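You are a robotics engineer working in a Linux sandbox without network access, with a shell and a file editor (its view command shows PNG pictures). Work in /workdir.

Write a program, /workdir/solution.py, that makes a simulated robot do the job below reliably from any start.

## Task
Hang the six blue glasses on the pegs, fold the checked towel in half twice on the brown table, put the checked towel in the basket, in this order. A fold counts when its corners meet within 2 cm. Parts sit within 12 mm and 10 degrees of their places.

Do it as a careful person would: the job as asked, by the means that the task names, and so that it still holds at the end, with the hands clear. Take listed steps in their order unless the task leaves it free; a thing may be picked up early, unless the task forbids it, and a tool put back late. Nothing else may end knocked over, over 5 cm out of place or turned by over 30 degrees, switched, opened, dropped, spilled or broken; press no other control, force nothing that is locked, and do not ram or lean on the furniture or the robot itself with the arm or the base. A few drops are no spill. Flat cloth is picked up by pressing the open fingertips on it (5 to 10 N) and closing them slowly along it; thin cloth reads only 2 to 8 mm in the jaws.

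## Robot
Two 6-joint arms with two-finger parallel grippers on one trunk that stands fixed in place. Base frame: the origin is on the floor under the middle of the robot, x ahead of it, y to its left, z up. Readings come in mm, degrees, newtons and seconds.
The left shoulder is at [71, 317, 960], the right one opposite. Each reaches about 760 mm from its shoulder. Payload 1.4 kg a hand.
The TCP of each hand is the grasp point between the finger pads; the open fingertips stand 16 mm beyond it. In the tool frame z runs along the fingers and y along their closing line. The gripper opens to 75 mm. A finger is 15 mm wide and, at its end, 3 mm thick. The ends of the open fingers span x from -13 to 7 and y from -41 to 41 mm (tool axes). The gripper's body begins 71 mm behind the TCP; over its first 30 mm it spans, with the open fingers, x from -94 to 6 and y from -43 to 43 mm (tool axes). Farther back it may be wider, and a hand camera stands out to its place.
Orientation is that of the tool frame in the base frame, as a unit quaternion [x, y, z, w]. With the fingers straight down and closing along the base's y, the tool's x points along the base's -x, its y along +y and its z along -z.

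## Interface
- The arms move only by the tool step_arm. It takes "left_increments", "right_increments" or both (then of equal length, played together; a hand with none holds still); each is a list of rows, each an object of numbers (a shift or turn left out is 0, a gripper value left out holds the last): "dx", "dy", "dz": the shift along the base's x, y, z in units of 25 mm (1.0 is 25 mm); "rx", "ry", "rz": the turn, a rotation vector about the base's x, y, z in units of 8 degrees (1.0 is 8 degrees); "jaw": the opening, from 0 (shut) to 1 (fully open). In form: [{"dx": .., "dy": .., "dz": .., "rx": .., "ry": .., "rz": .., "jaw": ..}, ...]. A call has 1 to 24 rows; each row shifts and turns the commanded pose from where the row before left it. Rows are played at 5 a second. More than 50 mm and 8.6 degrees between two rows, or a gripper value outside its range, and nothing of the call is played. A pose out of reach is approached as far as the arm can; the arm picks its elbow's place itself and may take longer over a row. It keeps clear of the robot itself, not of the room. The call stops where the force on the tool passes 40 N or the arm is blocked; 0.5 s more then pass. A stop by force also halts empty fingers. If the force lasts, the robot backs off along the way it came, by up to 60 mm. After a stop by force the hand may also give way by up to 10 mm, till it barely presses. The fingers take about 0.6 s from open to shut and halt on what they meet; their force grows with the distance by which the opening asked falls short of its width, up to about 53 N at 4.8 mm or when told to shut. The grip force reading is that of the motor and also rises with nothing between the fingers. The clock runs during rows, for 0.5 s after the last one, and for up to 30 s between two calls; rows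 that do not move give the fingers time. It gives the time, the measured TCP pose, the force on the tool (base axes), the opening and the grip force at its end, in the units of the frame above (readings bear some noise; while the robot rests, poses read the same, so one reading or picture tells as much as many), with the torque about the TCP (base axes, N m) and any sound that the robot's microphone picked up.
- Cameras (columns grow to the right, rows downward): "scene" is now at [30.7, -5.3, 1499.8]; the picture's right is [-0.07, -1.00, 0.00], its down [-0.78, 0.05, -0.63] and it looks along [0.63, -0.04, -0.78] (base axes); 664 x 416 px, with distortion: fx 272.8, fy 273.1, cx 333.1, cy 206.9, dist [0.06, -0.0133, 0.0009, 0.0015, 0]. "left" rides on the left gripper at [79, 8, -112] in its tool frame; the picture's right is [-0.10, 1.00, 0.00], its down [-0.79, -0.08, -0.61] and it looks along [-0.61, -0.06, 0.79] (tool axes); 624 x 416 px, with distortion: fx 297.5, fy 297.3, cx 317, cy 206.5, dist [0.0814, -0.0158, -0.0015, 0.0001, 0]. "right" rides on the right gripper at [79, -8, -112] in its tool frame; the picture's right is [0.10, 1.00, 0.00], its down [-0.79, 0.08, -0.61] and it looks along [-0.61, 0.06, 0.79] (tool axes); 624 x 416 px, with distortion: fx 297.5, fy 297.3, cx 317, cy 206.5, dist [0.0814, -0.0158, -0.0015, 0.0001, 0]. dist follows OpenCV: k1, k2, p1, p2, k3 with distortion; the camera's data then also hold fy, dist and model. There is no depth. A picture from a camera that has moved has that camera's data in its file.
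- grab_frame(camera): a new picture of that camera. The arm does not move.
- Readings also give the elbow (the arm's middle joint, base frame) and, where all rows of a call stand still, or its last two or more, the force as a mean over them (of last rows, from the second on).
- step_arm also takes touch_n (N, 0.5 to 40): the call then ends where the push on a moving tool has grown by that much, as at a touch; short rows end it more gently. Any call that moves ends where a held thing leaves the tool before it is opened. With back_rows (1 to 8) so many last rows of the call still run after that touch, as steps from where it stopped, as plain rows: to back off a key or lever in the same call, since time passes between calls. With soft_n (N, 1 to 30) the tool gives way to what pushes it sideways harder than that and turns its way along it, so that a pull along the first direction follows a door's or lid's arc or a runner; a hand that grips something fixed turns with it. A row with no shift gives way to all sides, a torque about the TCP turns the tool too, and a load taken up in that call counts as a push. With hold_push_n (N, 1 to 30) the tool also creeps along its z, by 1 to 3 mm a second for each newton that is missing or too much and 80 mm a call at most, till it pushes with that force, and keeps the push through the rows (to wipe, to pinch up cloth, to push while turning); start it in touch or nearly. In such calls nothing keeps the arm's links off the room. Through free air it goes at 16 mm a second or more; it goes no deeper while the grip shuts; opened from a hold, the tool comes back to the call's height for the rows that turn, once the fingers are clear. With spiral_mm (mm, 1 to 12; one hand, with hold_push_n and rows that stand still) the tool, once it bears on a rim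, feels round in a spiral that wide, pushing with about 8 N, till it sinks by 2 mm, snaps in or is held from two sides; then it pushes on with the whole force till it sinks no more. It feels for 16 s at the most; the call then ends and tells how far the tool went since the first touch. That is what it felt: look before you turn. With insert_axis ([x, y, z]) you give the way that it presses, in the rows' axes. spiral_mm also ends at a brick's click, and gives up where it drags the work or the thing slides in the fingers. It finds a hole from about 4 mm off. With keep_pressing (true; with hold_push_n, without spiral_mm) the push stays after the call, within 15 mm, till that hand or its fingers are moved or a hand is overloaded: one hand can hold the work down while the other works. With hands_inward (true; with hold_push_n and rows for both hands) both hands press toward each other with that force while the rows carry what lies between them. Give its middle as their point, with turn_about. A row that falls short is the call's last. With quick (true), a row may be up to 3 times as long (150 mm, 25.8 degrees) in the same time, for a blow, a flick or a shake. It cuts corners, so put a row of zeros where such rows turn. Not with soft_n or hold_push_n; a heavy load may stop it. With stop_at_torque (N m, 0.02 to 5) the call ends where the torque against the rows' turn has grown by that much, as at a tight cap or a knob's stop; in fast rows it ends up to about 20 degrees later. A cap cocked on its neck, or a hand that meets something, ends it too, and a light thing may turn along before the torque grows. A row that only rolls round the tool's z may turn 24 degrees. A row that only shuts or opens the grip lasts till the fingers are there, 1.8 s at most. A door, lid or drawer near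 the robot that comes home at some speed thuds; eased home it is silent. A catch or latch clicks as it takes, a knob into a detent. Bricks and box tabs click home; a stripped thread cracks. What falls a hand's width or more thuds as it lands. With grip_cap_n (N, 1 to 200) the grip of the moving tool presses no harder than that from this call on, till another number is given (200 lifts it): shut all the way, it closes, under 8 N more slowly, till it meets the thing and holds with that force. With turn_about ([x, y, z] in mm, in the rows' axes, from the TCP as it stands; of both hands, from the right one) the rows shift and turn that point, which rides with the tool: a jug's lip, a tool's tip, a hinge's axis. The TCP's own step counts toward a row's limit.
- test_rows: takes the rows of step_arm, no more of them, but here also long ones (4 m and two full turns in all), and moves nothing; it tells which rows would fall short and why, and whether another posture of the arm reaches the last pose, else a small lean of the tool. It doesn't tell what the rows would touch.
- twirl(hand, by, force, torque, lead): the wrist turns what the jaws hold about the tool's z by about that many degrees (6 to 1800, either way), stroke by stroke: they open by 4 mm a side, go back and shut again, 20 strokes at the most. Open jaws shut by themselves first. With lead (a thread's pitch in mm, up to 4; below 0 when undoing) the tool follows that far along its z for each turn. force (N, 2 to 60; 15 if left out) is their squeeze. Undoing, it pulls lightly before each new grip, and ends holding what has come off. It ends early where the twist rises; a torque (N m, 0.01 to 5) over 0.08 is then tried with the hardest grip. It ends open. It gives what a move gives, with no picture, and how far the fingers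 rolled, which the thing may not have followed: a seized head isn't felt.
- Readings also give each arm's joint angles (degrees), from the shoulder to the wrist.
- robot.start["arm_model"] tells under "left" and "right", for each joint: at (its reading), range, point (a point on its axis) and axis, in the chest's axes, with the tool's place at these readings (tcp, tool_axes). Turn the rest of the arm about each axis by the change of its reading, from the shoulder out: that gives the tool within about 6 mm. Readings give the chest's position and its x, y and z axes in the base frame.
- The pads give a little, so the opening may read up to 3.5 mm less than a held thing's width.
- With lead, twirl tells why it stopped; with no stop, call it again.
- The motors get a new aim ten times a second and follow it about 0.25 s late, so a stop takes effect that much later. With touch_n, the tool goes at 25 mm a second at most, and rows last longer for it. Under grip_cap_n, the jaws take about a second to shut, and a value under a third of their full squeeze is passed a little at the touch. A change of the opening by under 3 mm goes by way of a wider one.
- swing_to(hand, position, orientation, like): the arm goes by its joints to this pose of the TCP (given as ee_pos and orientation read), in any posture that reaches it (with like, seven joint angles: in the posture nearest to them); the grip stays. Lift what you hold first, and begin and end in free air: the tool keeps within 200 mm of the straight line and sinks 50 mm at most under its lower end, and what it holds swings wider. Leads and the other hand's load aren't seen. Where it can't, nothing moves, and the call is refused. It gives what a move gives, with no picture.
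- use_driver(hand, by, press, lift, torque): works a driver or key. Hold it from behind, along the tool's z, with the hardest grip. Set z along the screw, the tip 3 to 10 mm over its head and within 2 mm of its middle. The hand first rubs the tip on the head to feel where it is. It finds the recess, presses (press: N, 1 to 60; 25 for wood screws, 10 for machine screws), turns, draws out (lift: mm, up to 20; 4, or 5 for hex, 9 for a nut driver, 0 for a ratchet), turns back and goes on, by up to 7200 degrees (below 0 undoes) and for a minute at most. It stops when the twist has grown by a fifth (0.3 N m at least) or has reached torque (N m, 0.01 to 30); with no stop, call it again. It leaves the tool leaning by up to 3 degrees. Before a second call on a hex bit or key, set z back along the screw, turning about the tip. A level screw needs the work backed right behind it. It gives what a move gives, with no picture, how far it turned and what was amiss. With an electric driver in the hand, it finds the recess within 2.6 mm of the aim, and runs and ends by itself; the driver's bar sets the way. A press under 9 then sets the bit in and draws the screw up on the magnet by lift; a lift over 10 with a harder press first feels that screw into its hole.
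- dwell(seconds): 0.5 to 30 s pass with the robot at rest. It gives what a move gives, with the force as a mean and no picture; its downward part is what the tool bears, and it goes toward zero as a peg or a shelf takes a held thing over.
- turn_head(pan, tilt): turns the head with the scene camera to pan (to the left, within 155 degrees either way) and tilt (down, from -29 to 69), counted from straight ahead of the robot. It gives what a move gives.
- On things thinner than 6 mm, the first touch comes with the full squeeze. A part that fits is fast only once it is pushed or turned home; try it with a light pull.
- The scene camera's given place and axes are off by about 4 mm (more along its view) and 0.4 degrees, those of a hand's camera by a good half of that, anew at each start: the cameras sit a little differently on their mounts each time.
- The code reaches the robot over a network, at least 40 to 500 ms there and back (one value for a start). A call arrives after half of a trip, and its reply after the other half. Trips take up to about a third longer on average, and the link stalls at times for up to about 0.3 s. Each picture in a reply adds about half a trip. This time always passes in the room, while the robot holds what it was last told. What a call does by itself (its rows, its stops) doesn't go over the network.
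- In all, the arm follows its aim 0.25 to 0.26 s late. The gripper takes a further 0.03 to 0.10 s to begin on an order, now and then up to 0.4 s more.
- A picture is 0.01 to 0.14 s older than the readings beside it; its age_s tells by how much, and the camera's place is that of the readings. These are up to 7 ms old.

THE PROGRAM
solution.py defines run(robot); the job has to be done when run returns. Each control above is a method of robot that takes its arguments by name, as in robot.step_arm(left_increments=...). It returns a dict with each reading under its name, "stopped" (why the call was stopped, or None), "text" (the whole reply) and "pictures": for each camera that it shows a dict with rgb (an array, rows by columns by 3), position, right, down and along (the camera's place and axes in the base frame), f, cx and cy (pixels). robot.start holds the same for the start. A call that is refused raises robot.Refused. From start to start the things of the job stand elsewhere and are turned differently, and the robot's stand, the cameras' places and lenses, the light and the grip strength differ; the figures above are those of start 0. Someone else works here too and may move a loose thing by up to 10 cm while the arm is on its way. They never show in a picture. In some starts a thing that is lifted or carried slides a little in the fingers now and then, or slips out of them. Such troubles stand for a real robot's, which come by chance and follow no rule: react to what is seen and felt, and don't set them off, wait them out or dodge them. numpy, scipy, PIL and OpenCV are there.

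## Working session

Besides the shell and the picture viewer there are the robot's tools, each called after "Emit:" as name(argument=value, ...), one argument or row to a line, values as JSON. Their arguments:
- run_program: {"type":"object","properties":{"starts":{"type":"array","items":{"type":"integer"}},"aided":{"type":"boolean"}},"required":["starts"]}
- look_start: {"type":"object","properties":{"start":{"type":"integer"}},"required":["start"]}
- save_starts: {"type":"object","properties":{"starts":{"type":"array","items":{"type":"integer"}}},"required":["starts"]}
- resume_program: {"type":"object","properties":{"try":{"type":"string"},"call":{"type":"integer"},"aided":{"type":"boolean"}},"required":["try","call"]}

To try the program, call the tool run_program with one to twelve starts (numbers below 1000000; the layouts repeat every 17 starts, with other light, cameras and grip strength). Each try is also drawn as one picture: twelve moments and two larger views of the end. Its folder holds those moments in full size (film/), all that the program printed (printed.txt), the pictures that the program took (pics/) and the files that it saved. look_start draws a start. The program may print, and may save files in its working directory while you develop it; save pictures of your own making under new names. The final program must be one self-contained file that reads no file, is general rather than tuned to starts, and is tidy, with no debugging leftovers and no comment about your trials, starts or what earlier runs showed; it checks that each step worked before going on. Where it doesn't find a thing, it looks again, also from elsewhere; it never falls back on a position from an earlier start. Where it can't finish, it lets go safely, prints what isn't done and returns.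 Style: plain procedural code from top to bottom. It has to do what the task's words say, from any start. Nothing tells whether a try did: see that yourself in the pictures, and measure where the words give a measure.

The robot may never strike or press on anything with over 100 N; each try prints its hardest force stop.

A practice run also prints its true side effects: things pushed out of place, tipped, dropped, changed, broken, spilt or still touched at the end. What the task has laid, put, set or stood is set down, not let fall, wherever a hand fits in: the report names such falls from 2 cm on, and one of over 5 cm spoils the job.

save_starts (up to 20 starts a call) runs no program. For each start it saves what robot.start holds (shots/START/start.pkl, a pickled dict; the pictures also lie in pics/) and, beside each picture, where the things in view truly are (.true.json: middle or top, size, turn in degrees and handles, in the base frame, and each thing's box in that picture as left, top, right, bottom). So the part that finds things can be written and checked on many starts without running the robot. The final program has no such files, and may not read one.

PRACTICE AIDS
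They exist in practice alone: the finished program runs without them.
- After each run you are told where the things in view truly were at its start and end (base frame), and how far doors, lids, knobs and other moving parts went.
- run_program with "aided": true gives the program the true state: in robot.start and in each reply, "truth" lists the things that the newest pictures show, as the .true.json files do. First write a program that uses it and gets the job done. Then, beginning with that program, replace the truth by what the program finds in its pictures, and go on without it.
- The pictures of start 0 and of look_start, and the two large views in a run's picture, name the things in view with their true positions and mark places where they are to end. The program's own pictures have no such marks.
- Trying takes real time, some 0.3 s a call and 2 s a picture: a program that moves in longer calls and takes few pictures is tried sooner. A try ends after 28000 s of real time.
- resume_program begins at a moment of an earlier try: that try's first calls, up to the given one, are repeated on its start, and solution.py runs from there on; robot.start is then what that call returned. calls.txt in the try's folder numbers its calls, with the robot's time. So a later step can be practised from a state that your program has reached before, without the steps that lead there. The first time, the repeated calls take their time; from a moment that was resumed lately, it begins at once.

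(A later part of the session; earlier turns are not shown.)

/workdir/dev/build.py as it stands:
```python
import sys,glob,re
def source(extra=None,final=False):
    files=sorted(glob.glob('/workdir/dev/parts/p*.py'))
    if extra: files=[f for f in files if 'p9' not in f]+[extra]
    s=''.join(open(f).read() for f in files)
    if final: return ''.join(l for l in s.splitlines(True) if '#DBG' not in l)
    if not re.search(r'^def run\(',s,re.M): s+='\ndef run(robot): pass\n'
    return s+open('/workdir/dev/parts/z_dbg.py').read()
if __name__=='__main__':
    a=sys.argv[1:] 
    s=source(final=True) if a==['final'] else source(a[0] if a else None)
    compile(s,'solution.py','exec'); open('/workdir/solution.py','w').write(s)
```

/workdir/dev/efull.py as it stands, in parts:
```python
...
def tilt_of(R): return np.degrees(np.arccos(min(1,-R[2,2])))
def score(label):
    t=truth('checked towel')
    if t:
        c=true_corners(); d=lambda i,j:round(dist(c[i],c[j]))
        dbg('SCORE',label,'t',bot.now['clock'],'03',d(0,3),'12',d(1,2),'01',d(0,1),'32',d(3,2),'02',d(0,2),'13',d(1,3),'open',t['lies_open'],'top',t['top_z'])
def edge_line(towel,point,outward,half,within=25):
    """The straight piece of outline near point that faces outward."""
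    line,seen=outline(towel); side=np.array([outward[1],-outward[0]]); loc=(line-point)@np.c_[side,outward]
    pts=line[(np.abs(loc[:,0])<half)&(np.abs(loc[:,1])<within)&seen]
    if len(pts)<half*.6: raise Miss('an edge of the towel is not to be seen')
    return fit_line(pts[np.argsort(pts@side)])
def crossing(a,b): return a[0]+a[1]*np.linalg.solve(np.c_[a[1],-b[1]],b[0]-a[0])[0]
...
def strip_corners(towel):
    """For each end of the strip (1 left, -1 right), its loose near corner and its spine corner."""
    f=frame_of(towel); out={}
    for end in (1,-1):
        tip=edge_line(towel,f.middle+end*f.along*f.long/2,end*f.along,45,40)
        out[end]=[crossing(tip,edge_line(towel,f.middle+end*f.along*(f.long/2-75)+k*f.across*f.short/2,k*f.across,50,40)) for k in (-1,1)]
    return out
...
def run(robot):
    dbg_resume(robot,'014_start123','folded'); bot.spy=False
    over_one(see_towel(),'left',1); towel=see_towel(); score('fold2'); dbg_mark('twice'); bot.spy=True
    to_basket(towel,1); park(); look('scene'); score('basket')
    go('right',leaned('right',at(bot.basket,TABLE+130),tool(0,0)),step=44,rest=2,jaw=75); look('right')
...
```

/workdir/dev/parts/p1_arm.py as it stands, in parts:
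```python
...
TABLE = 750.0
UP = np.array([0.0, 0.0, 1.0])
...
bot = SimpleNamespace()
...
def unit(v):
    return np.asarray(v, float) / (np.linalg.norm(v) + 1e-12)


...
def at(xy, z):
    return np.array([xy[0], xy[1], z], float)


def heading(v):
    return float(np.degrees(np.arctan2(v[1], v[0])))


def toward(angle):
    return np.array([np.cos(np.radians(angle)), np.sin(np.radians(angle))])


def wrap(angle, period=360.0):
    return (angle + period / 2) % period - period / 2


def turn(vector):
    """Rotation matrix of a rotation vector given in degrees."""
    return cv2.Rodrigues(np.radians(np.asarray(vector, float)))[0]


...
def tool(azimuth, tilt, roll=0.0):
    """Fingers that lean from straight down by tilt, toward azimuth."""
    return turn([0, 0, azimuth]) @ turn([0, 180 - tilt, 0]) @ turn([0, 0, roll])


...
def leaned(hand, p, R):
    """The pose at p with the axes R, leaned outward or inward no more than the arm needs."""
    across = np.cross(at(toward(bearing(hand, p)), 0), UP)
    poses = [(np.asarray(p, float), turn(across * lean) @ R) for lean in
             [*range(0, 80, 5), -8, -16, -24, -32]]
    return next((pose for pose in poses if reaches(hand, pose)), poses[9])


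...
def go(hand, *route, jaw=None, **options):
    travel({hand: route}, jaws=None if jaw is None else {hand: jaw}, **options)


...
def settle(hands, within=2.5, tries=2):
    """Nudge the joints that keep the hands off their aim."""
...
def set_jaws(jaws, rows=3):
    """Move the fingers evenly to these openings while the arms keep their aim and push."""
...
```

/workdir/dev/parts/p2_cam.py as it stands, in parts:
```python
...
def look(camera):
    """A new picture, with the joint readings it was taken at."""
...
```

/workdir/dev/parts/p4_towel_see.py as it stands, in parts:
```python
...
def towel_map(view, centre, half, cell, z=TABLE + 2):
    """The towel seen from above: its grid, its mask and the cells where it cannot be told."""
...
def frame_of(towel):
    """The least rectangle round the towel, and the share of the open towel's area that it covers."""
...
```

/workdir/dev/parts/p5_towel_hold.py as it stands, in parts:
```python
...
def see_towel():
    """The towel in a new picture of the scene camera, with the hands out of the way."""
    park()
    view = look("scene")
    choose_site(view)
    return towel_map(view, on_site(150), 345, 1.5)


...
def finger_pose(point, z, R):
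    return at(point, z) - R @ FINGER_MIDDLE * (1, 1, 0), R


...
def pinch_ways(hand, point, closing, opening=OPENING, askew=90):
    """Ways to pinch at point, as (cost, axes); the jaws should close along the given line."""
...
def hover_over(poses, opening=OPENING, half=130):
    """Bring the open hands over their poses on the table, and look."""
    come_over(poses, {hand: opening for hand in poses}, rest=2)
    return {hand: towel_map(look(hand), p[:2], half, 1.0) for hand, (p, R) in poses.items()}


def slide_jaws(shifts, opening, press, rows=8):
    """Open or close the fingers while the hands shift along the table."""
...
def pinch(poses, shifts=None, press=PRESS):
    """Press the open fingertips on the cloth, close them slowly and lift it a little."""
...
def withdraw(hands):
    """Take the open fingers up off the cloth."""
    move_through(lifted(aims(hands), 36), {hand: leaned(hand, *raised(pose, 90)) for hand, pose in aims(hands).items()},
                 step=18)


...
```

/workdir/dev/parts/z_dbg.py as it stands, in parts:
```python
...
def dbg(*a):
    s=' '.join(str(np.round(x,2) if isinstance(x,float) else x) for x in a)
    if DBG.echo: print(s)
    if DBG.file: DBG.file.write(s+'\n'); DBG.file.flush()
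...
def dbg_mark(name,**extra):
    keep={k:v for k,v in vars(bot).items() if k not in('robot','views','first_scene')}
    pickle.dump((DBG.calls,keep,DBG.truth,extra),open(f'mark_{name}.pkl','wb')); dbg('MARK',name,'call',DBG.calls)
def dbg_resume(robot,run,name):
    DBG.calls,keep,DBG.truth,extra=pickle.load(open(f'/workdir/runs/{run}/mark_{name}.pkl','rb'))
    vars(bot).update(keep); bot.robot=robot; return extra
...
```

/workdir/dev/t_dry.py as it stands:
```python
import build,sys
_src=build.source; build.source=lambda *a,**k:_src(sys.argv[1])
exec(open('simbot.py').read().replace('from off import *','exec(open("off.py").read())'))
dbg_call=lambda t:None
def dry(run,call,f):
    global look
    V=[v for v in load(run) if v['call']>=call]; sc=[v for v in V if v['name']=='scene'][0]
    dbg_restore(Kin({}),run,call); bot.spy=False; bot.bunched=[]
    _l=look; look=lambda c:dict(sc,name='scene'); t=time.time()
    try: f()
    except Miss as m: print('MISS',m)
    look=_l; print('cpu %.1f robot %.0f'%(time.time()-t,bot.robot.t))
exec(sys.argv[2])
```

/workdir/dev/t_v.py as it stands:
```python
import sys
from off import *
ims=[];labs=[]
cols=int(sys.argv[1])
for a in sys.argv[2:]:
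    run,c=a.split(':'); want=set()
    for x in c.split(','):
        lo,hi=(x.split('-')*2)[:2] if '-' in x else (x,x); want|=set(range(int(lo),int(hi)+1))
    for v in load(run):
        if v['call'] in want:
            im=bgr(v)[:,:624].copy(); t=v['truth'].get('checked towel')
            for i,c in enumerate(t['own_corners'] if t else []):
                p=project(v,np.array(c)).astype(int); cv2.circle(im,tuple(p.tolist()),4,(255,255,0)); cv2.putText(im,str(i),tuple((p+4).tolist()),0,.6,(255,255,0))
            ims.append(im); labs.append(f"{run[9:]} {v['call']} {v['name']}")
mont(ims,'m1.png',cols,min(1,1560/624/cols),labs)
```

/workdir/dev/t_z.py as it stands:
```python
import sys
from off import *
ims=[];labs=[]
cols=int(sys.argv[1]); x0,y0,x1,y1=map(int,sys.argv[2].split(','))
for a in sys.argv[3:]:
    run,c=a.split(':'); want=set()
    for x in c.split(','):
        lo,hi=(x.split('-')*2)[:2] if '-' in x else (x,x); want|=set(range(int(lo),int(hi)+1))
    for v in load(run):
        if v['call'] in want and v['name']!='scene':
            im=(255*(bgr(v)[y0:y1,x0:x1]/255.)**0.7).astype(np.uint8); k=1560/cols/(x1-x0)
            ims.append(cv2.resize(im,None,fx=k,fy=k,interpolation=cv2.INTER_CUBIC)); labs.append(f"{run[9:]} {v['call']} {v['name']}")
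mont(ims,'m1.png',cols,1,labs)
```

View /workdir/dev/m1.png

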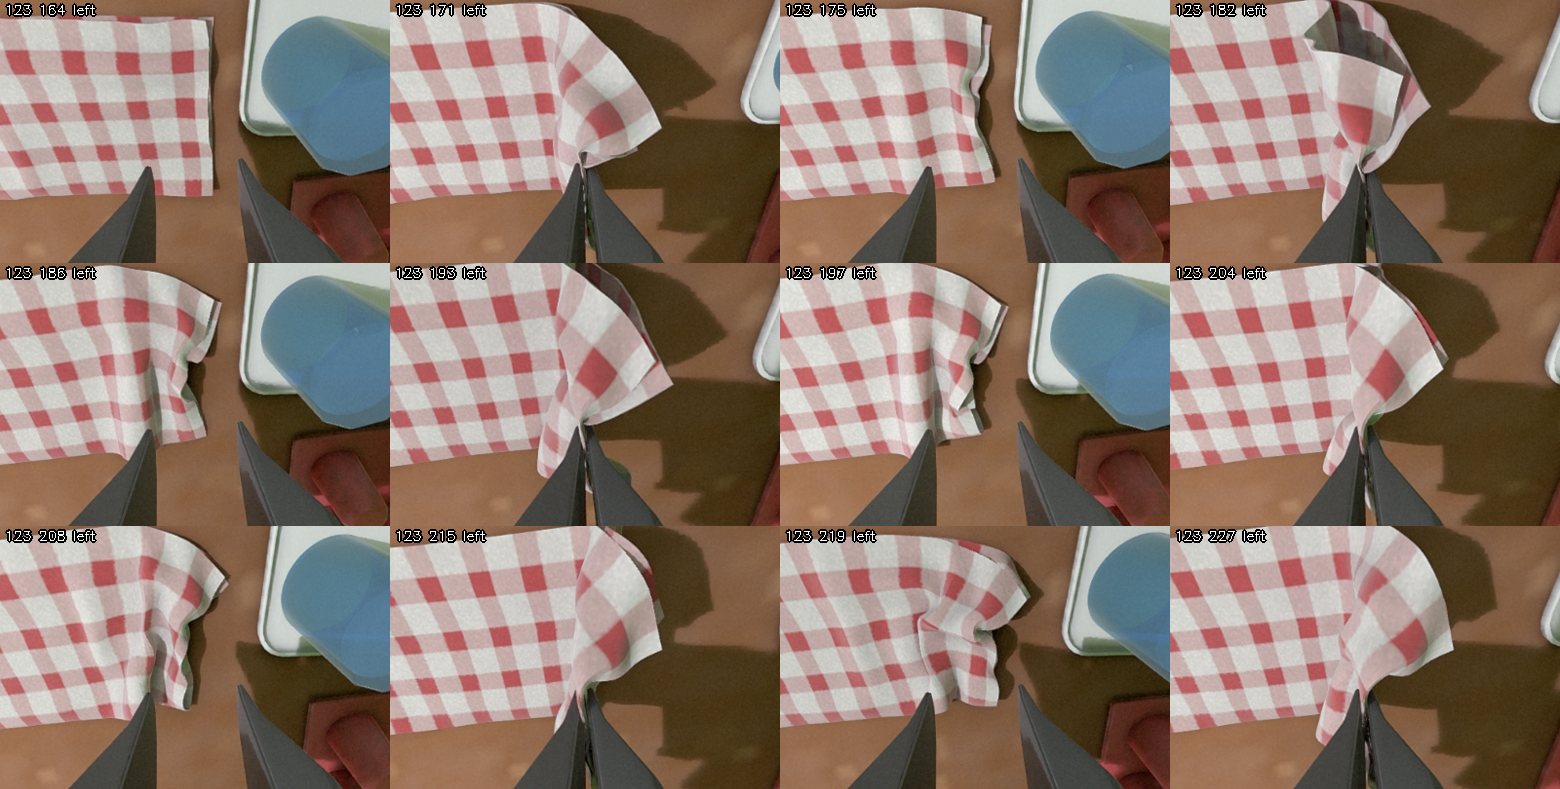

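```bash
cd /workdir/dev; cat > e15.py <<'E'
def strip_end(towel,point,outward,across):
    """The loose corner of the strip's end whose middle lies near point."""
    end=edge_line(towel,point,outward,45,40); side=edge_line(towel,point-outward*60-across*70,-across,40,35)
    return crossing(end,side)
def scoop2(h,E,outward,R,opening,press):
    closing=unit(R[:2,1]); closing*=np.sign(closing@outward)
    R=turn(np.cross(UP,at(closing,0))*2)@R
    pinch({h:finger_pose(E-closing*(opening/2-9),TABLE,R)},{h:-closing*opening/2},press)
def fold_over(towel,h,end,opening=44,inset=50,sweep=45,press=10):
    C=strip_corners(towel); (a,b),(c,d)=C[end],C[-end]; outward=unit(a+b-c-d); across=unit(b-a+d-c); hold=opening-9
    E=a+across*inset; dbg('corners',a,b,c,d)
    R=next(pinch_ways(h,E-outward*(opening/2-9),outward,opening,k) for k in (0,15,30) if pinch_ways(h,E-outward*(opening/2-9),outward,opening,k))[0][1]
    dbg('az',heading(R[:,1])-90,'tilt',tilt_of(R))
    seen=hover_over({h:finger_pose(E-outward*(opening/2-9),TABLE,R)},opening,200)[h]
    try: a1=strip_end(seen,(a+b)/2,outward,across); dbg('close',a1-a); E=E+a1-a
    except Miss: dbg('no close')
    scoop2(h,E,outward,R,opening,press)
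    S=E-outward*hold; G=c+across*inset+outward*(hold+12)
    def above(s,z,more=0): return leaned(h,*finger_pose(S+(G-S)*s-outward*more,TABLE+z,R))
    go(h,above(.22,72),above(.5,125),step=16,rest=2)
    try: c1=strip_end(towel_map(look(h),c,200,1.0),(c+d)/2,-outward,across); dbg('mid',c1-c); G=G+c1-c
    except Miss: dbg('no mid')
    go(h,above(.8,80),above(1,28),step=14,rest=2); settle([h],within=3,tries=1)
    go(h,above(1,12),step=6,rest=1); look(h)
    set_jaws({h:22},rows=4)
    go(h,above(1,9,sweep),step=6,rest=1)
    withdraw([h]); look(h)
def to_basket(towel,end,opening=50,press=10):
    f=frame_of(towel); h='right'; hold=opening-9; outward=end*f.along; dbg('pad',f.long,f.short,f.filled)
    E=edge_line(towel,f.middle+outward*f.long/2,outward,45)[0]
    R=pinch_ways(h,E-outward*(opening/2-9),outward,opening,15)[0][1]
    seen=hover_over({h:finger_pose(E-outward*(opening/2-9),TABLE,R)},opening,200)[h]
    p=edge_line(seen,E,outward,45)[0]; dbg('edge',(p-E)@outward); E=E+outward*((p-E)@outward)
    scoop2(h,E,outward,R,opening,press)
    L=188-hold; yaw=90*end+wrap(bot.basket[2],90); way=toward(yaw); R1=turn([0,0,yaw-heading(outward)])@R
    last=bot.basket[:2]+way*(108-hold)
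    def above(back,height): return leaned(h,*finger_pose(last-way*back,TABLE+height,R1))
    p=bot.arm[h].aim[0]
    if end==1:
        go(h,leaned(h,at(p[:2]-outward*25,TABLE+90),R),leaned(h,at(p[:2]-outward*70,TABLE+L+90),R),step=18,rest=1); look(h)
        go(h,above(L+20,L+90),above(L+25,L+25),above(.6*L,.72*L),step=18,rest=1); look(h)
    else:
        go(h,leaned(h,at(p[:2]+outward*20,TABLE+50),R),above(260,70),above(200,90),step=16,rest=1); look(h)
        go(h,above(110,85),step=14,rest=1); look(h)
    go(h,above(15,48),above(0,20),step=14,rest=2); look(h)
    slide_jaws({h:way*opening/4},opening/2,0); withdraw([h])
def run(robot):
    dbg_resume(robot,'014_start123','folded'); bot.spy=False
    fold_over(see_towel(),'left',1); towel=see_towel(); score('fold2'); dbg_mark('twice')
    to_basket(towel,1)
    go('right',leaned('right',at(bot.basket,TABLE+130),tool(0,0)),step=44,rest=2,jaw=75); look('right'); score('basket')
E
cat e_lib.py e13.py e15.py > efull.py; python3 build.py efull.py; python3 t_dry.py efull.py "dry('014_start123',161,lambda:(fold_over(see_towel(),'left',1)));dry('019_start123',188,lambda:(to_basket(see_towel(),1)))" 2>&1 | tail -20
```

```text
basket [ 426.7 -401.3   -2.2] 0.73
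site 257.0 [314.6 -45. ] -2 11.6
corners [384.5 140.2] [525.1 129.6] [ 373.  -242.7] [ 513.6 -232.6]
az -1.77 tilt 0.0
close [-0.1  0.2]
PINCH {'left': 3.0}
mid [0.3 0.6]
cpu 0.6 robot 26
basket [ 427.2 -400.6   -1.3] 0.73
site 257.0 [314.6 -45. ] -2 9.64
pad 199.5 150.0 0.94
edge 0.22
PINCH {'right': 3.0}
cpu 0.5 robot 30
```

Emit:
resume_program(
  try="014_start123",
  call=161,
  aided=true,
)

```text
start 123: the program ran to its end; ended at 441 s after 38 calls; force stops 0; side effects: none; picture: runs/023_start123/film.png
truly, at the start (base frame, mm): blue glass middle [458.0, 374.0, 801.0], turned -97.0 degrees; blue glass middle [447.0, 286.0, 801.0], turned -97.0 degrees; blue glass middle [437.0, 199.0, 801.0], turned -97.0 degrees; blue glass middle [368.0, 384.0, 801.0], turned -97.0 degrees; blue glass middle [358.0, 297.0, 801.0], turned -97.0 degrees; blue glass middle [347.0, 210.0, 801.0], turned -97.0 degrees; checked towel middle [471.0, -32.0, 774.0], its own corners [[460.0, -11.0, 751.0], [474.0, -127.0, 763.0], [480.0, -36.0, 813.0], [459.0, 106.0, 751.0]], 21% lying open; towel basket top [440.0, -409.0, 754.0], turned -89.0 degrees; draining tray middle [403.0, 292.0, 755.0], turned -97.0 degrees
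truly, at the end (base frame, mm): blue glass middle [458.0, 374.0, 801.0], turned -97.0 degrees; blue glass middle [447.0, 286.0, 801.0], turned -97.0 degrees; blue glass middle [437.0, 199.0, 801.0], turned -97.0 degrees; blue glass middle [368.0, 384.0, 801.0], turned -97.0 degrees; blue glass middle [358.0, 297.0, 801.0], turned -97.0 degrees; blue glass middle [347.0, 210.0, 801.0], turned -97.0 degrees; checked towel middle [433.0, -384.0, 761.0], its own corners [[372.0, -480.0, 769.0], [389.0, -464.0, 755.0], [356.0, -455.0, 755.0], [372.0, -484.0, 755.0]], 25% lying open; brown table top [646.0, -293.0, 750.0], turned -90.0 degrees; towel basket top [441.0, -409.0, 754.0], turned -89.0 degrees; basket middle [441.0, -409.0, 775.0], turned -89.0 degrees; draining tray middle [403.0, 292.0, 755.0], turned -97.0 degrees; microfibre cloth middle [727.0, -521.0, 767.0], its own corners [[619.0, -488.0, 756.0], [726.0, -523.0, 753.0], [776.0, -563.0, 753.0], [729.0, -525.0, 791.0]], 31% lying open; tumbler middle [610.0, -675.0, 796.0], turned -90.0 degrees; tumbler middle [622.0, -768.0, 796.0], turned -90.0 degrees; glass stand middle [600.0, 310.0, 787.0], turned -90.0 degrees
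```

```bash
cd /workdir/dev; grep -v "^   \[.*t=" ../runs/023_start123/log.txt | cut -c1-200; python3 t_v.py 4 023_start123:165-300
```

```text
   [162] look scene [[399, 140, 751], [399, -235, 757], [387, -239, 763], [400, 135, 758]] 0.5 765.0
basket [ 426.4 -401.1   -2.2] 0.73
site 257.0 [314.6 -45. ] -2 11.47
corners [384.5 140.1] [525.3 129.6] [ 372.8 -242.5] [ 514.1 -232.6]
az -1.76 tilt 0.0
   [164] look left [[399, 140, 751], [399, -235, 757], [387, -239, 763], [400, 135, 758]] 0.5 765.0
close [-1.6 -1.9]
PINCH {'left': 3.1}
   [171] look left [[415, -20, 890], [397, -231, 757], [384, -232, 759], [402, -33, 903]] 0.31 903.0
mid [-2.2 -1.1]
   [174] look left [[420, -171, 769], [395, -232, 754], [383, -232, 760], [402, -175, 787]] 0.24 794.0
   [178] look left [[402, -248, 778], [388, -234, 751], [383, -234, 753], [385, -249, 751]] 0.27 778.0
   [181] look scene [[402, -248, 778], [388, -234, 751], [383, -234, 753], [385, -249, 751]] 0.27 778.0
basket [ 426.1 -399.6   -0.8] 0.73
site 257.0 [308. -50.] 0 7.86
SCORE fold2 t 399.5 03 32 12 5 01 33 32 15 02 34 13 15 open 0.27 top 778.0
MARK twice call 181
pad 193.76 152.77 0.93
   [183] look right [[402, -248, 778], [388, -234, 751], [383, -234, 753], [385, -249, 751]] 0.27 778.0
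edge 0.32
PINCH {'right': 3.9}
   [190] look right [[400, -205, 828], [426, -145, 815], [391, -181, 835], [410, -186, 815]] 0.07 1017.0
   [193] look right [[363, -505, 771], [383, -475, 755], [352, -466, 755], [368, -508, 755]] 0.16 876.0
   [195] look right [[372, -479, 769], [390, -464, 755], [356, -455, 755], [372, -483, 755]] 0.23 799.0
   [199] look right [[372, -480, 769], [389, -464, 755], [356, -455, 755], [372, -484, 755]] 0.25 791.0
SCORE basket t 440.6 03 15 12 34 01 27 32 33 02 33 13 26 open 0.25 top 791.0
END real 353.05
```

View /workdir/dev/m1.png

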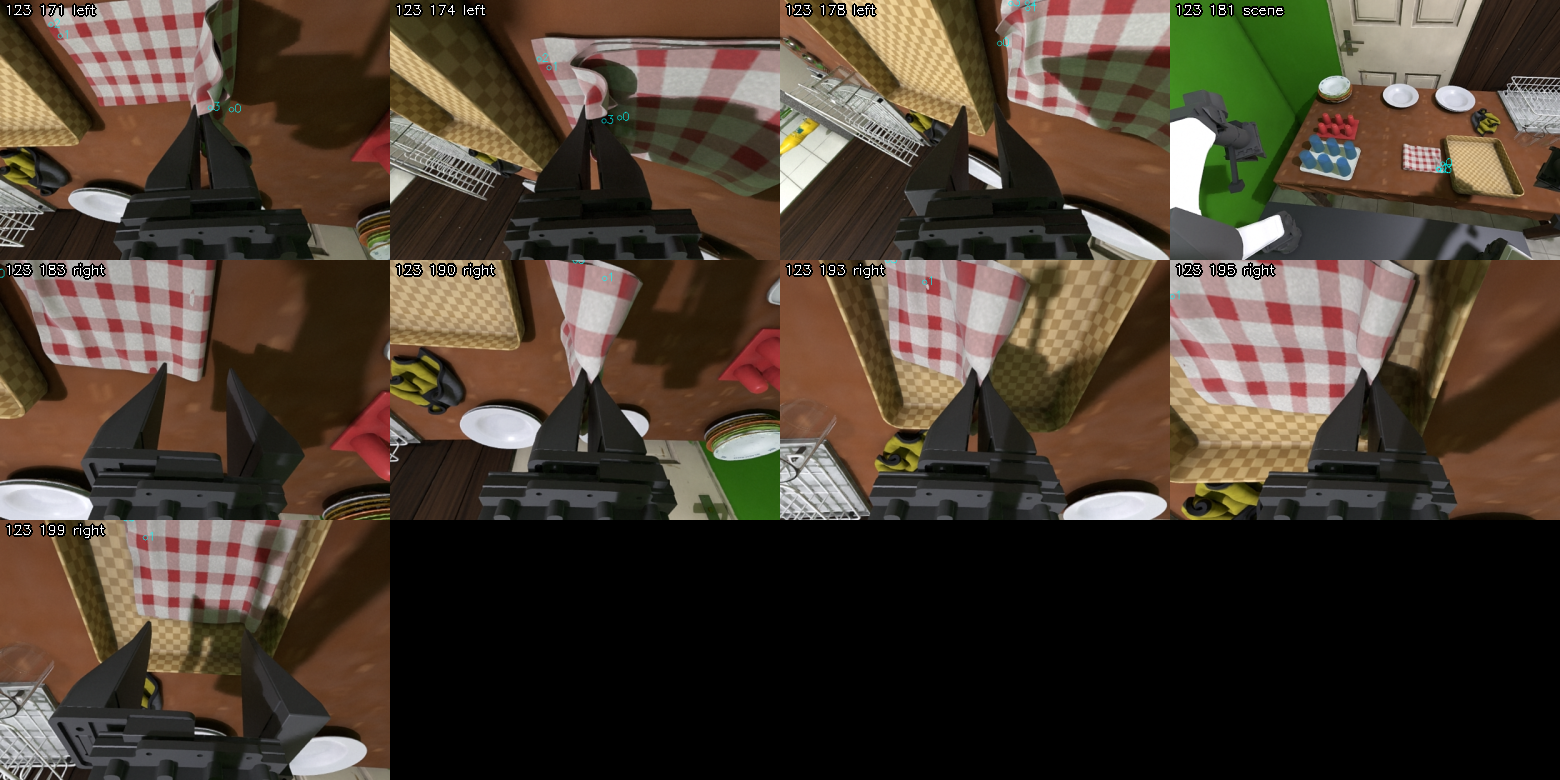

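```bash
cd /workdir/dev; grep "^   \[.*t=" ../runs/023_start123/log.txt | sed 's/held\[[^]]*\]//' | cut -c1-140 | head -32;  python3 t_z.py 3 130,0,430,230 023_start123:171,174,178,183,190,193
```

```text
   [163] t=361.8 real=8   l:[424.1 126.7 839.6] off[-3.9 -0.4 -0.4] rot[-0.3  0.1 -0.7]  F[0.3, -0.4, 2.1] w44.5/0.1
   [165] t=364.9 real=13   l:[425.9 124.5 766.6] off[-0.6 -0.8  0.6] rot[-0.5  0.  -0.7]  F[0.5, -0.1, 1.5] w44.5/0.2
   [166] t=366.5 real=16   l:[427.3 124.  752.6] off[ 0.8 -1.3  2.6] rot[-0.5 -0.1 -0.7]  F[-0.2, -0.3, 3.0] w44.5/0.1
   [167] t=368.0 real=24   l:[426.7 124.9 750. ] off[ 0.2 -0.4  0. ] rot[-0.2  0.1 -0.7]  F[0.6, -0.5, 12.7] w44.5/0.1
   [168] t=370.8 real=40   l:[428.9 111.7 750.4] off[3.1 8.4 0.4] rot[0.7 0.1 0.7]  F[-3.1, 3.9, 9.6] w4.3/16.1
   [169] t=373.1 real=52   l:[423.2 103.3 767.2] off[-2.7  0.  -6.8] rot[0.1 0.8 0. ]  F[-0.8, -0.4, -1.7] w3.1/10.6
   [170] t=377.1 real=74   l:[420.1 -46.1 875.3] off[-1.9  0.   0.3] rot[-0.1  0.4  0.1]  F[-4.5, 4.5, -1.5] w3.1/10.6
   [172] t=382.2 real=106   l:[ 417.5 -197.6  779.3] off[ 1.5 -1.1  1.3] rot[-0.3  0.1  0.2]  F[-0.3, -0.1, 0.7] w3.1/11.0
   [173] t=383.9 real=117   l:[ 415.8 -197.8  765.8] off[-0.2 -1.2  3.8] rot[-0.6 -0.   0.1]  F[-0.2, -1.1, 2.1] w3.1/9.9
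   [175] t=386.6 real=133   l:[ 414.3 -197.1  761.2] off[-1.7 -0.6 -0.8] rot[-0.6  0.4  0.2]  F[1.3, -1.4, 1.4] w22.2/0.0
   [176] t=389.4 real=147   l:[ 416.1 -240.6  764.6] off[1.5 0.9 5.6] rot[-0.4  0.2  0.2]  F[0.8, -0.1, 1.1] w22.2/0.0
   [177] t=391.8 real=157   l:[ 412.8 -240.6  838.3] off[ -1.8   0.9 -10.7] rot[-0.1  0.6 -0. ]  F[0.0, 0.6, -2.3] w22.2/0.1
   [179] t=398.3 real=165   l:[ 250.3  429.6 1000.8] off[ 0.3 -0.4  0.8] rot[-0.6  0.4  0.3]  F[-1.0, -1.3, -2.4] w22.2/0.1
   [180] t=399.5 real=167   l:[ 249.1  430.  1000.2] off[-0.9  0.   0.2] rot[-0.4  0.8 -0.7]  F[-0.6, -2.3, -2.8] w22.2/0.2
   [182] t=405.0 real=175   r:[434.7 -76.6 840.5] off[-2.6  4.   0.5] rot[ 0.4 -0.4  0.2]  F[-0.3, -0.1, 0.9] w50.3/0.0
   [184] t=408.1 real=180   r:[436.1 -78.7 764.3] off[-1.2  1.6 -1.7] rot[ 0.2 -0.4 -0.2]  F[1.2, 0.9, 1.1] w50.3/0.0
   [185] t=409.7 real=185   r:[437.1 -78.2 750.9] off[-0.3  2.1  0.9] rot[ 0.3 -0.5 -0.2]  F[1.1, 0.2, 1.7] w50.3/0.1
   [186] t=411.2 real=193   r:[436.9 -78.2 746.3] off[-0.4  2.1 -3.7] rot[-0.2 -0.7 -0.2]  F[0.0, 0.7, 10.5] w50.3/0.2
   [187] t=414.0 real=212   r:[436.7 -97.  748.5] off[-0.3  8.3 -1.5] rot[ 0.5 -0.7  0.7]  F[2.2, 4.1, 9.9] w5.9/22.0
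   [188] t=416.3 real=227   r:[ 434.8 -105.4  767.9] off[-2.2 -0.1 -6.1] rot[-0.4  0.5  0.9]  F[1.3, -0.1, -2.4] w3.9/50.1
   [189] t=420.1 real=248   r:[ 436.  -173.2  984.4] off[ 0.1  2.2 -2.6] rot[-0.1  0.6  0.5]  F[1.1, 0.5, -1.5] w3.9/49.7
   [191] t=426.5 real=282   r:[ 414.1 -489.3  905.8] off[ -5.7 -68.6  50. ] rot[0.6 1.4 0.4]  F[3.7, -2.3, 0.0] w3.9/50.0
   [192] t=428.7 real=295   r:[ 419.6 -417.   851.3] off[-0.1  3.8 -4.6] rot[0.2 0.3 0. ]  F[4.6, -1.6, -0.3] w3.9/50.0
   [194] t=432.8 real=321   r:[ 421.4 -330.4  770.4] off[0.4 2.1 0.4] rot[ 0.3 -0.5 -0.2]  F[0.4, -0.3, 1.1] w3.9/50.2
   [196] t=436.3 real=341   r:[ 422.1 -318.7  769.5] off[ 0.9  1.3 -0.5] rot[ 0.4 -0.6 -0.2]  F[-0.4, -0.6, 1.2] w25.0/0.0
   [197] t=438.6 real=349   r:[ 423.4 -318.2  854.4] off[ 2.2  1.8 -5.6] rot[ 0.4 -0.1 -0.2]  F[0.3, -0.6, -1.3] w25.0/0.0
   [198] t=440.6 real=351   r:[ 424.  -399.8  880.2] off[-2.  -0.3  0.2] rot[0.4 0.  0. ]  F[-5.3, 1.9, -0.7] w74.9/0.1
```

View /workdir/dev/m1.png

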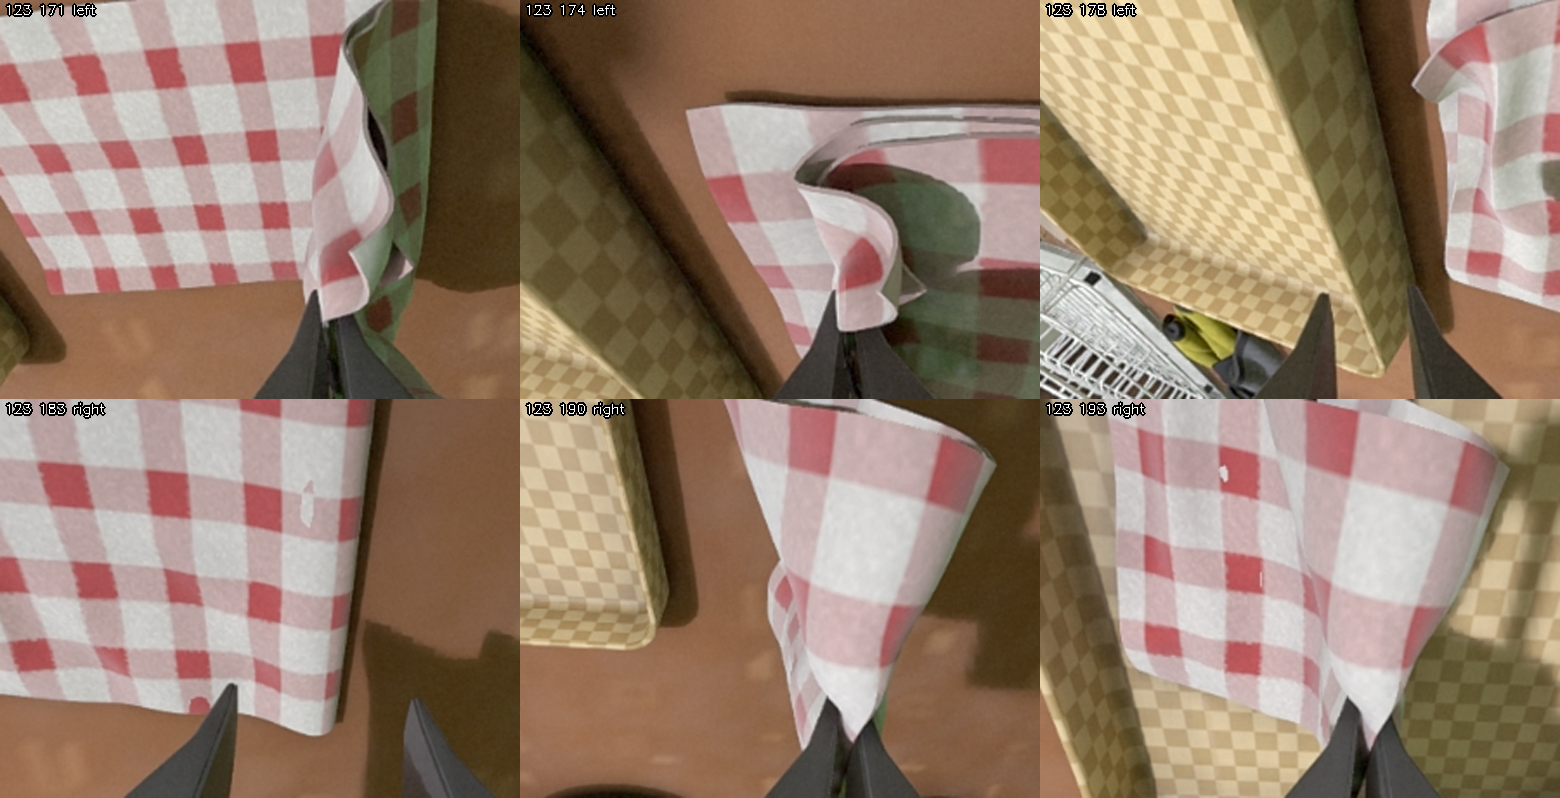

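```bash
cd /workdir/dev; ls -la . parts; wc -l parts/*.py e_lib.py e13.py e15.py; cat build.py
```

```text
.:
total 440432
drwxr-xr-x 5 agent agent      4096 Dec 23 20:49 .
drwxr-xr-x 7 agent agent      4096 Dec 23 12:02 ..
-rw-r--r-- 1 agent agent       887 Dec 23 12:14 an1.py
-rw-r--r-- 1 agent agent       879 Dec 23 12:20 an2.py
-rw-r--r-- 1 agent agent      5541 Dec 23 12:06 base.py
-rw-r--r-- 1 agent agent       627 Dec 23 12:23 build.py
-rw-r--r-- 1 agent agent      1802 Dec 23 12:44 cl.py
-rw-r--r-- 1 agent agent       834 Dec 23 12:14 col.py
-rw-r--r-- 1 agent agent      1126 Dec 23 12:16 col2.py
-rw-r--r-- 1 agent agent 290208908 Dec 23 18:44 data1.pkl
-rw-r--r-- 1 agent agent      1263 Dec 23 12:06 e1.py
-rw-r--r-- 1 agent agent     12482 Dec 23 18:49 e10.py
-rw-r--r-- 1 agent agent       782 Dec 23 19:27 e11.py
-rw-r--r-- 1 agent agent       384 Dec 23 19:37 e12.py
-rw-r--r-- 1 agent agent     12378 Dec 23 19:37 e12full.py
-rw-r--r-- 1 agent agent      4368 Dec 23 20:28 e13.py
-rw-r--r-- 1 agent agent      1395 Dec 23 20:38 e14.py
-rw-r--r-- 1 agent agent      3307 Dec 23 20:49 e15.py
-rw-r--r-- 1 agent agent      1788 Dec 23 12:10 e2.py
-rw-r--r-- 1 agent agent      2166 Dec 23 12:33 e3.py
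-rw-r--r-- 1 agent agent      4490 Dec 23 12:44 e4.py
-rw-r--r-- 1 agent agent      2688 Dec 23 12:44 e4_.py
-rw-r--r-- 1 agent agent       234 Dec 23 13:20 e5.py
-rw-r--r-- 1 agent agent       432 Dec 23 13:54 e6.py
-rw-r--r-- 1 agent agent      9955 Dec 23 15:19 e7.py
-rw-r--r-- 1 agent agent     12645 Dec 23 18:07 e8.py
-rw-r--r-- 1 agent agent     14672 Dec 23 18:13 e9.py
-rw-r--r-- 1 agent agent     11994 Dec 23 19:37 e_lib.py
-rw-r--r-- 1 agent agent     19669 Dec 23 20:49 efull.py
-rw-r--r-- 1 agent agent   3216295 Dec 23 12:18 f10.png
-rw-r--r-- 1 agent agent   2869167 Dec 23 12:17 f3.png
-rw-r--r-- 1 agent agent   3834139 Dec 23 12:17 f4.png
-rw-r--r-- 1 agent agent   3561732 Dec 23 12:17 f5.png
-rw-r--r-- 1 agent agent     93403 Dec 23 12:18 fit1.pkl
-rw-r--r-- 1 agent agent      2747 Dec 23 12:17 fit1.py
-rw-r--r-- 1 agent agent      1472 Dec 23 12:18 fit2.py
-rw-r--r-- 1 agent agent      1881 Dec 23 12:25 fit3.py
-rw-r--r-- 1 agent agent      2316 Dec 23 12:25 fit4.py
-rw-r--r-- 1 agent agent      1707 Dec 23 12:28 fit5.py
-rw-r--r-- 1 agent agent      1239 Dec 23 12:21 gr.py
-rw-r--r-- 1 agent agent 142875929 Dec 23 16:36 hem.pkl
-rw-r--r-- 1 agent agent   1658344 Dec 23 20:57 m1.png
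-rw-r--r-- 1 agent agent   2139036 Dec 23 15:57 m2.png
-rw-r--r-- 1 agent agent      1110 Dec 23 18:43 mkdata.py
-rw-r--r-- 1 agent agent       892 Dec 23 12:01 mont.py
-rw-r--r-- 1 agent agent      1238 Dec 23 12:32 off.py
-rw-r--r-- 1 agent agent     16009 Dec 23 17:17 old_p5.txt
-rw-r--r-- 1 agent agent      1314 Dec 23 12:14 ov.py
drwxr-xr-x 2 agent agent      4096 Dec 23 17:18 parts
drwxr-xr-x 2 agent agent      4096 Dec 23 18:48 parts_013
drwxr-xr-x 2 agent agent      4096 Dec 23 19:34 parts_014
-rw-r--r-- 1 agent agent       990 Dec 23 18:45 pol.py
-rw-r--r-- 1 agent agent     28201 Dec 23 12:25 poses.pkl
-rw-r--r-- 1 agent agent       408 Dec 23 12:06 reach.py
-rw-r--r-- 1 agent agent       649 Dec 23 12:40 show.py
-rw-r--r-- 1 agent agent      1210 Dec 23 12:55 show2.py
-rw-r--r-- 1 agent agent       749 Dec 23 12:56 show3.py
-rw-r--r-- 1 agent agent      1046 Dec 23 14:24 show4.py
-rw-r--r-- 1 agent agent      1320 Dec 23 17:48 show5.py
-rw-r--r-- 1 agent agent      1216 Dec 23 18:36 show6.py
-rw-r--r-- 1 agent agent      2872 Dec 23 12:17 sil.py
-rw-r--r-- 1 agent agent      1086 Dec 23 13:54 simbot.py
-rw-r--r-- 1 agent agent       406 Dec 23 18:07 sum.sh
-rw-r--r-- 1 agent agent       821 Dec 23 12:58 t_c.py
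-rw-r--r-- 1 agent agent       682 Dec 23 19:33 t_cal.py
-rw-r--r-- 1 agent agent      1352 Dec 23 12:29 t_cal2.py
-rw-r--r-- 1 agent agent      2020 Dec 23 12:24 t_cal3.py
-rw-r--r-- 1 agent agent       583 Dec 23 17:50 t_crumple.py
-rw-r--r-- 1 agent agent       591 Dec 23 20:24 t_dry.py
-rw-r--r-- 1 agent agent      2995 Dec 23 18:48 t_e10.py
-rw-r--r-- 1 agent agent      2535 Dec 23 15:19 t_e7.py
-rw-r--r-- 1 agent agent      2546 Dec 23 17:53 t_e8.py
-rw-r--r-- 1 agent agent      2596 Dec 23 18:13 t_e9.py
-rw-r--r-- 1 agent agent       878 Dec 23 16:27 t_ear.py
-rw-r--r-- 1 agent agent      1155 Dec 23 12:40 t_f.py
-rw-r--r-- 1 agent agent       301 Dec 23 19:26 t_flap.py
-rw-r--r-- 1 agent agent      1216 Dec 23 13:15 t_gl.py
-rw-r--r-- 1 agent agent      1009 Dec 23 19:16 t_hang.py
-rw-r--r-- 1 agent agent       904 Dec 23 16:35 t_hem.py
-rw-r--r-- 1 agent agent      1204 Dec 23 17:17 t_hem2.py
-rw-r--r-- 1 agent agent      1031 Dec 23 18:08 t_inf.py
-rw-r--r-- 1 agent agent       515 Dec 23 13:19 t_lane.py
-rw-r--r-- 1 agent agent       421 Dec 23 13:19 t_lane2.py
-rw-r--r-- 1 agent agent       564 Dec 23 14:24 t_lane3.py
-rw-r--r-- 1 agent agent      1062 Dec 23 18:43 t_lay.py
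-rw-r--r-- 1 agent agent       790 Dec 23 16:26 t_lim.py
-rw-r--r-- 1 agent agent       842 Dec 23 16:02 t_miss.py
-rw-r--r-- 1 agent agent      1094 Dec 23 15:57 t_pat.py
-rw-r--r-- 1 agent agent      1662 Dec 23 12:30 t_play.py
-rw-r--r-- 1 agent agent       950 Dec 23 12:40 t_play2.py
-rw-r--r-- 1 agent agent      1203 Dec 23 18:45 t_pol.py
-rw-r--r-- 1 agent agent       829 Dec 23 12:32 t_r.py
-rw-r--r-- 1 agent agent       996 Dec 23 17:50 t_r1.py
-rw-r--r-- 1 agent agent       450 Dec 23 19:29 t_reach.py
-rw-r--r-- 1 agent agent      1640 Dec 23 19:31 t_reg.py
-rw-r--r-- 1 agent agent       982 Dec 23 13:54 t_sp.py
-rw-r--r-- 1 agent agent       477 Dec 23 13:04 t_top.py
-rw-r--r-- 1 agent agent      1548 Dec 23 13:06 t_tw.py
-rw-r--r-- 1 agent agent      1205 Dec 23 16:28 t_two.py
-rw-r--r-- 1 agent agent       729 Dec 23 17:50 t_v.py
-rw-r--r-- 1 agent agent      1271 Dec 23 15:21 t_x.py
-rw-r--r-- 1 agent agent      1474 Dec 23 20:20 t_x1.py
-rw-r--r-- 1 agent agent       552 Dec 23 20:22 t_x2.py
-rw-r--r-- 1 agent agent       704 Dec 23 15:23 t_y.py
-rw-r--r-- 1 agent agent       625 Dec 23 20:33 t_z.py

parts:
total 92
drwxr-xr-x 2 agent agent  4096 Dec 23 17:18 .
drwxr-xr-x 5 agent agent  4096 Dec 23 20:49 ..
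-rw-r--r-- 1 agent agent 14209 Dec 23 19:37 p1_arm.py
-rw-r--r-- 1 agent agent 14029 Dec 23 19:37 p2_cam.py
-rw-r--r-- 1 agent agent 14742 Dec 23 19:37 p3_glass.py
-rw-r--r-- 1 agent agent  9076 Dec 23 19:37 p4_towel_see.py
-rw-r--r-- 1 agent agent 19600 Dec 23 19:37 p5_towel_hold.py
-rw-r--r-- 1 agent agent  3299 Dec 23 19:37 z_dbg.py
  345 parts/p1_arm.py
  304 parts/p2_cam.py
  322 parts/p3_glass.py
  172 parts/p4_towel_see.py
  409 parts/p5_towel_hold.py
   58 parts/z_dbg.py
  179 e_lib.py
   61 e13.py
   51 e15.py
 1901 total
import sys,glob,re
def source(extra=None,final=False):
    files=sorted(glob.glob('/workdir/dev/parts/p*.py'))
    if extra: files=[f for f in files if 'p9' not in f]+[extra]
    s=''.join(open(f).read() for f in files)
    if final: return ''.join(l for l in s.splitlines(True) if '#DBG' not in l)
    if not re.search(r'^def run\(',s,re.M): s+='\ndef run(robot): pass\n'
    return s+open('/workdir/dev/parts/z_dbg.py').read()
if __name__=='__main__':
    a=sys.argv[1:] 
    s=source(final=True) if a==['final'] else source(a[0] if a else None)
    compile(s,'solution.py','exec'); open('/workdir/solution.py','w').write(s)
```

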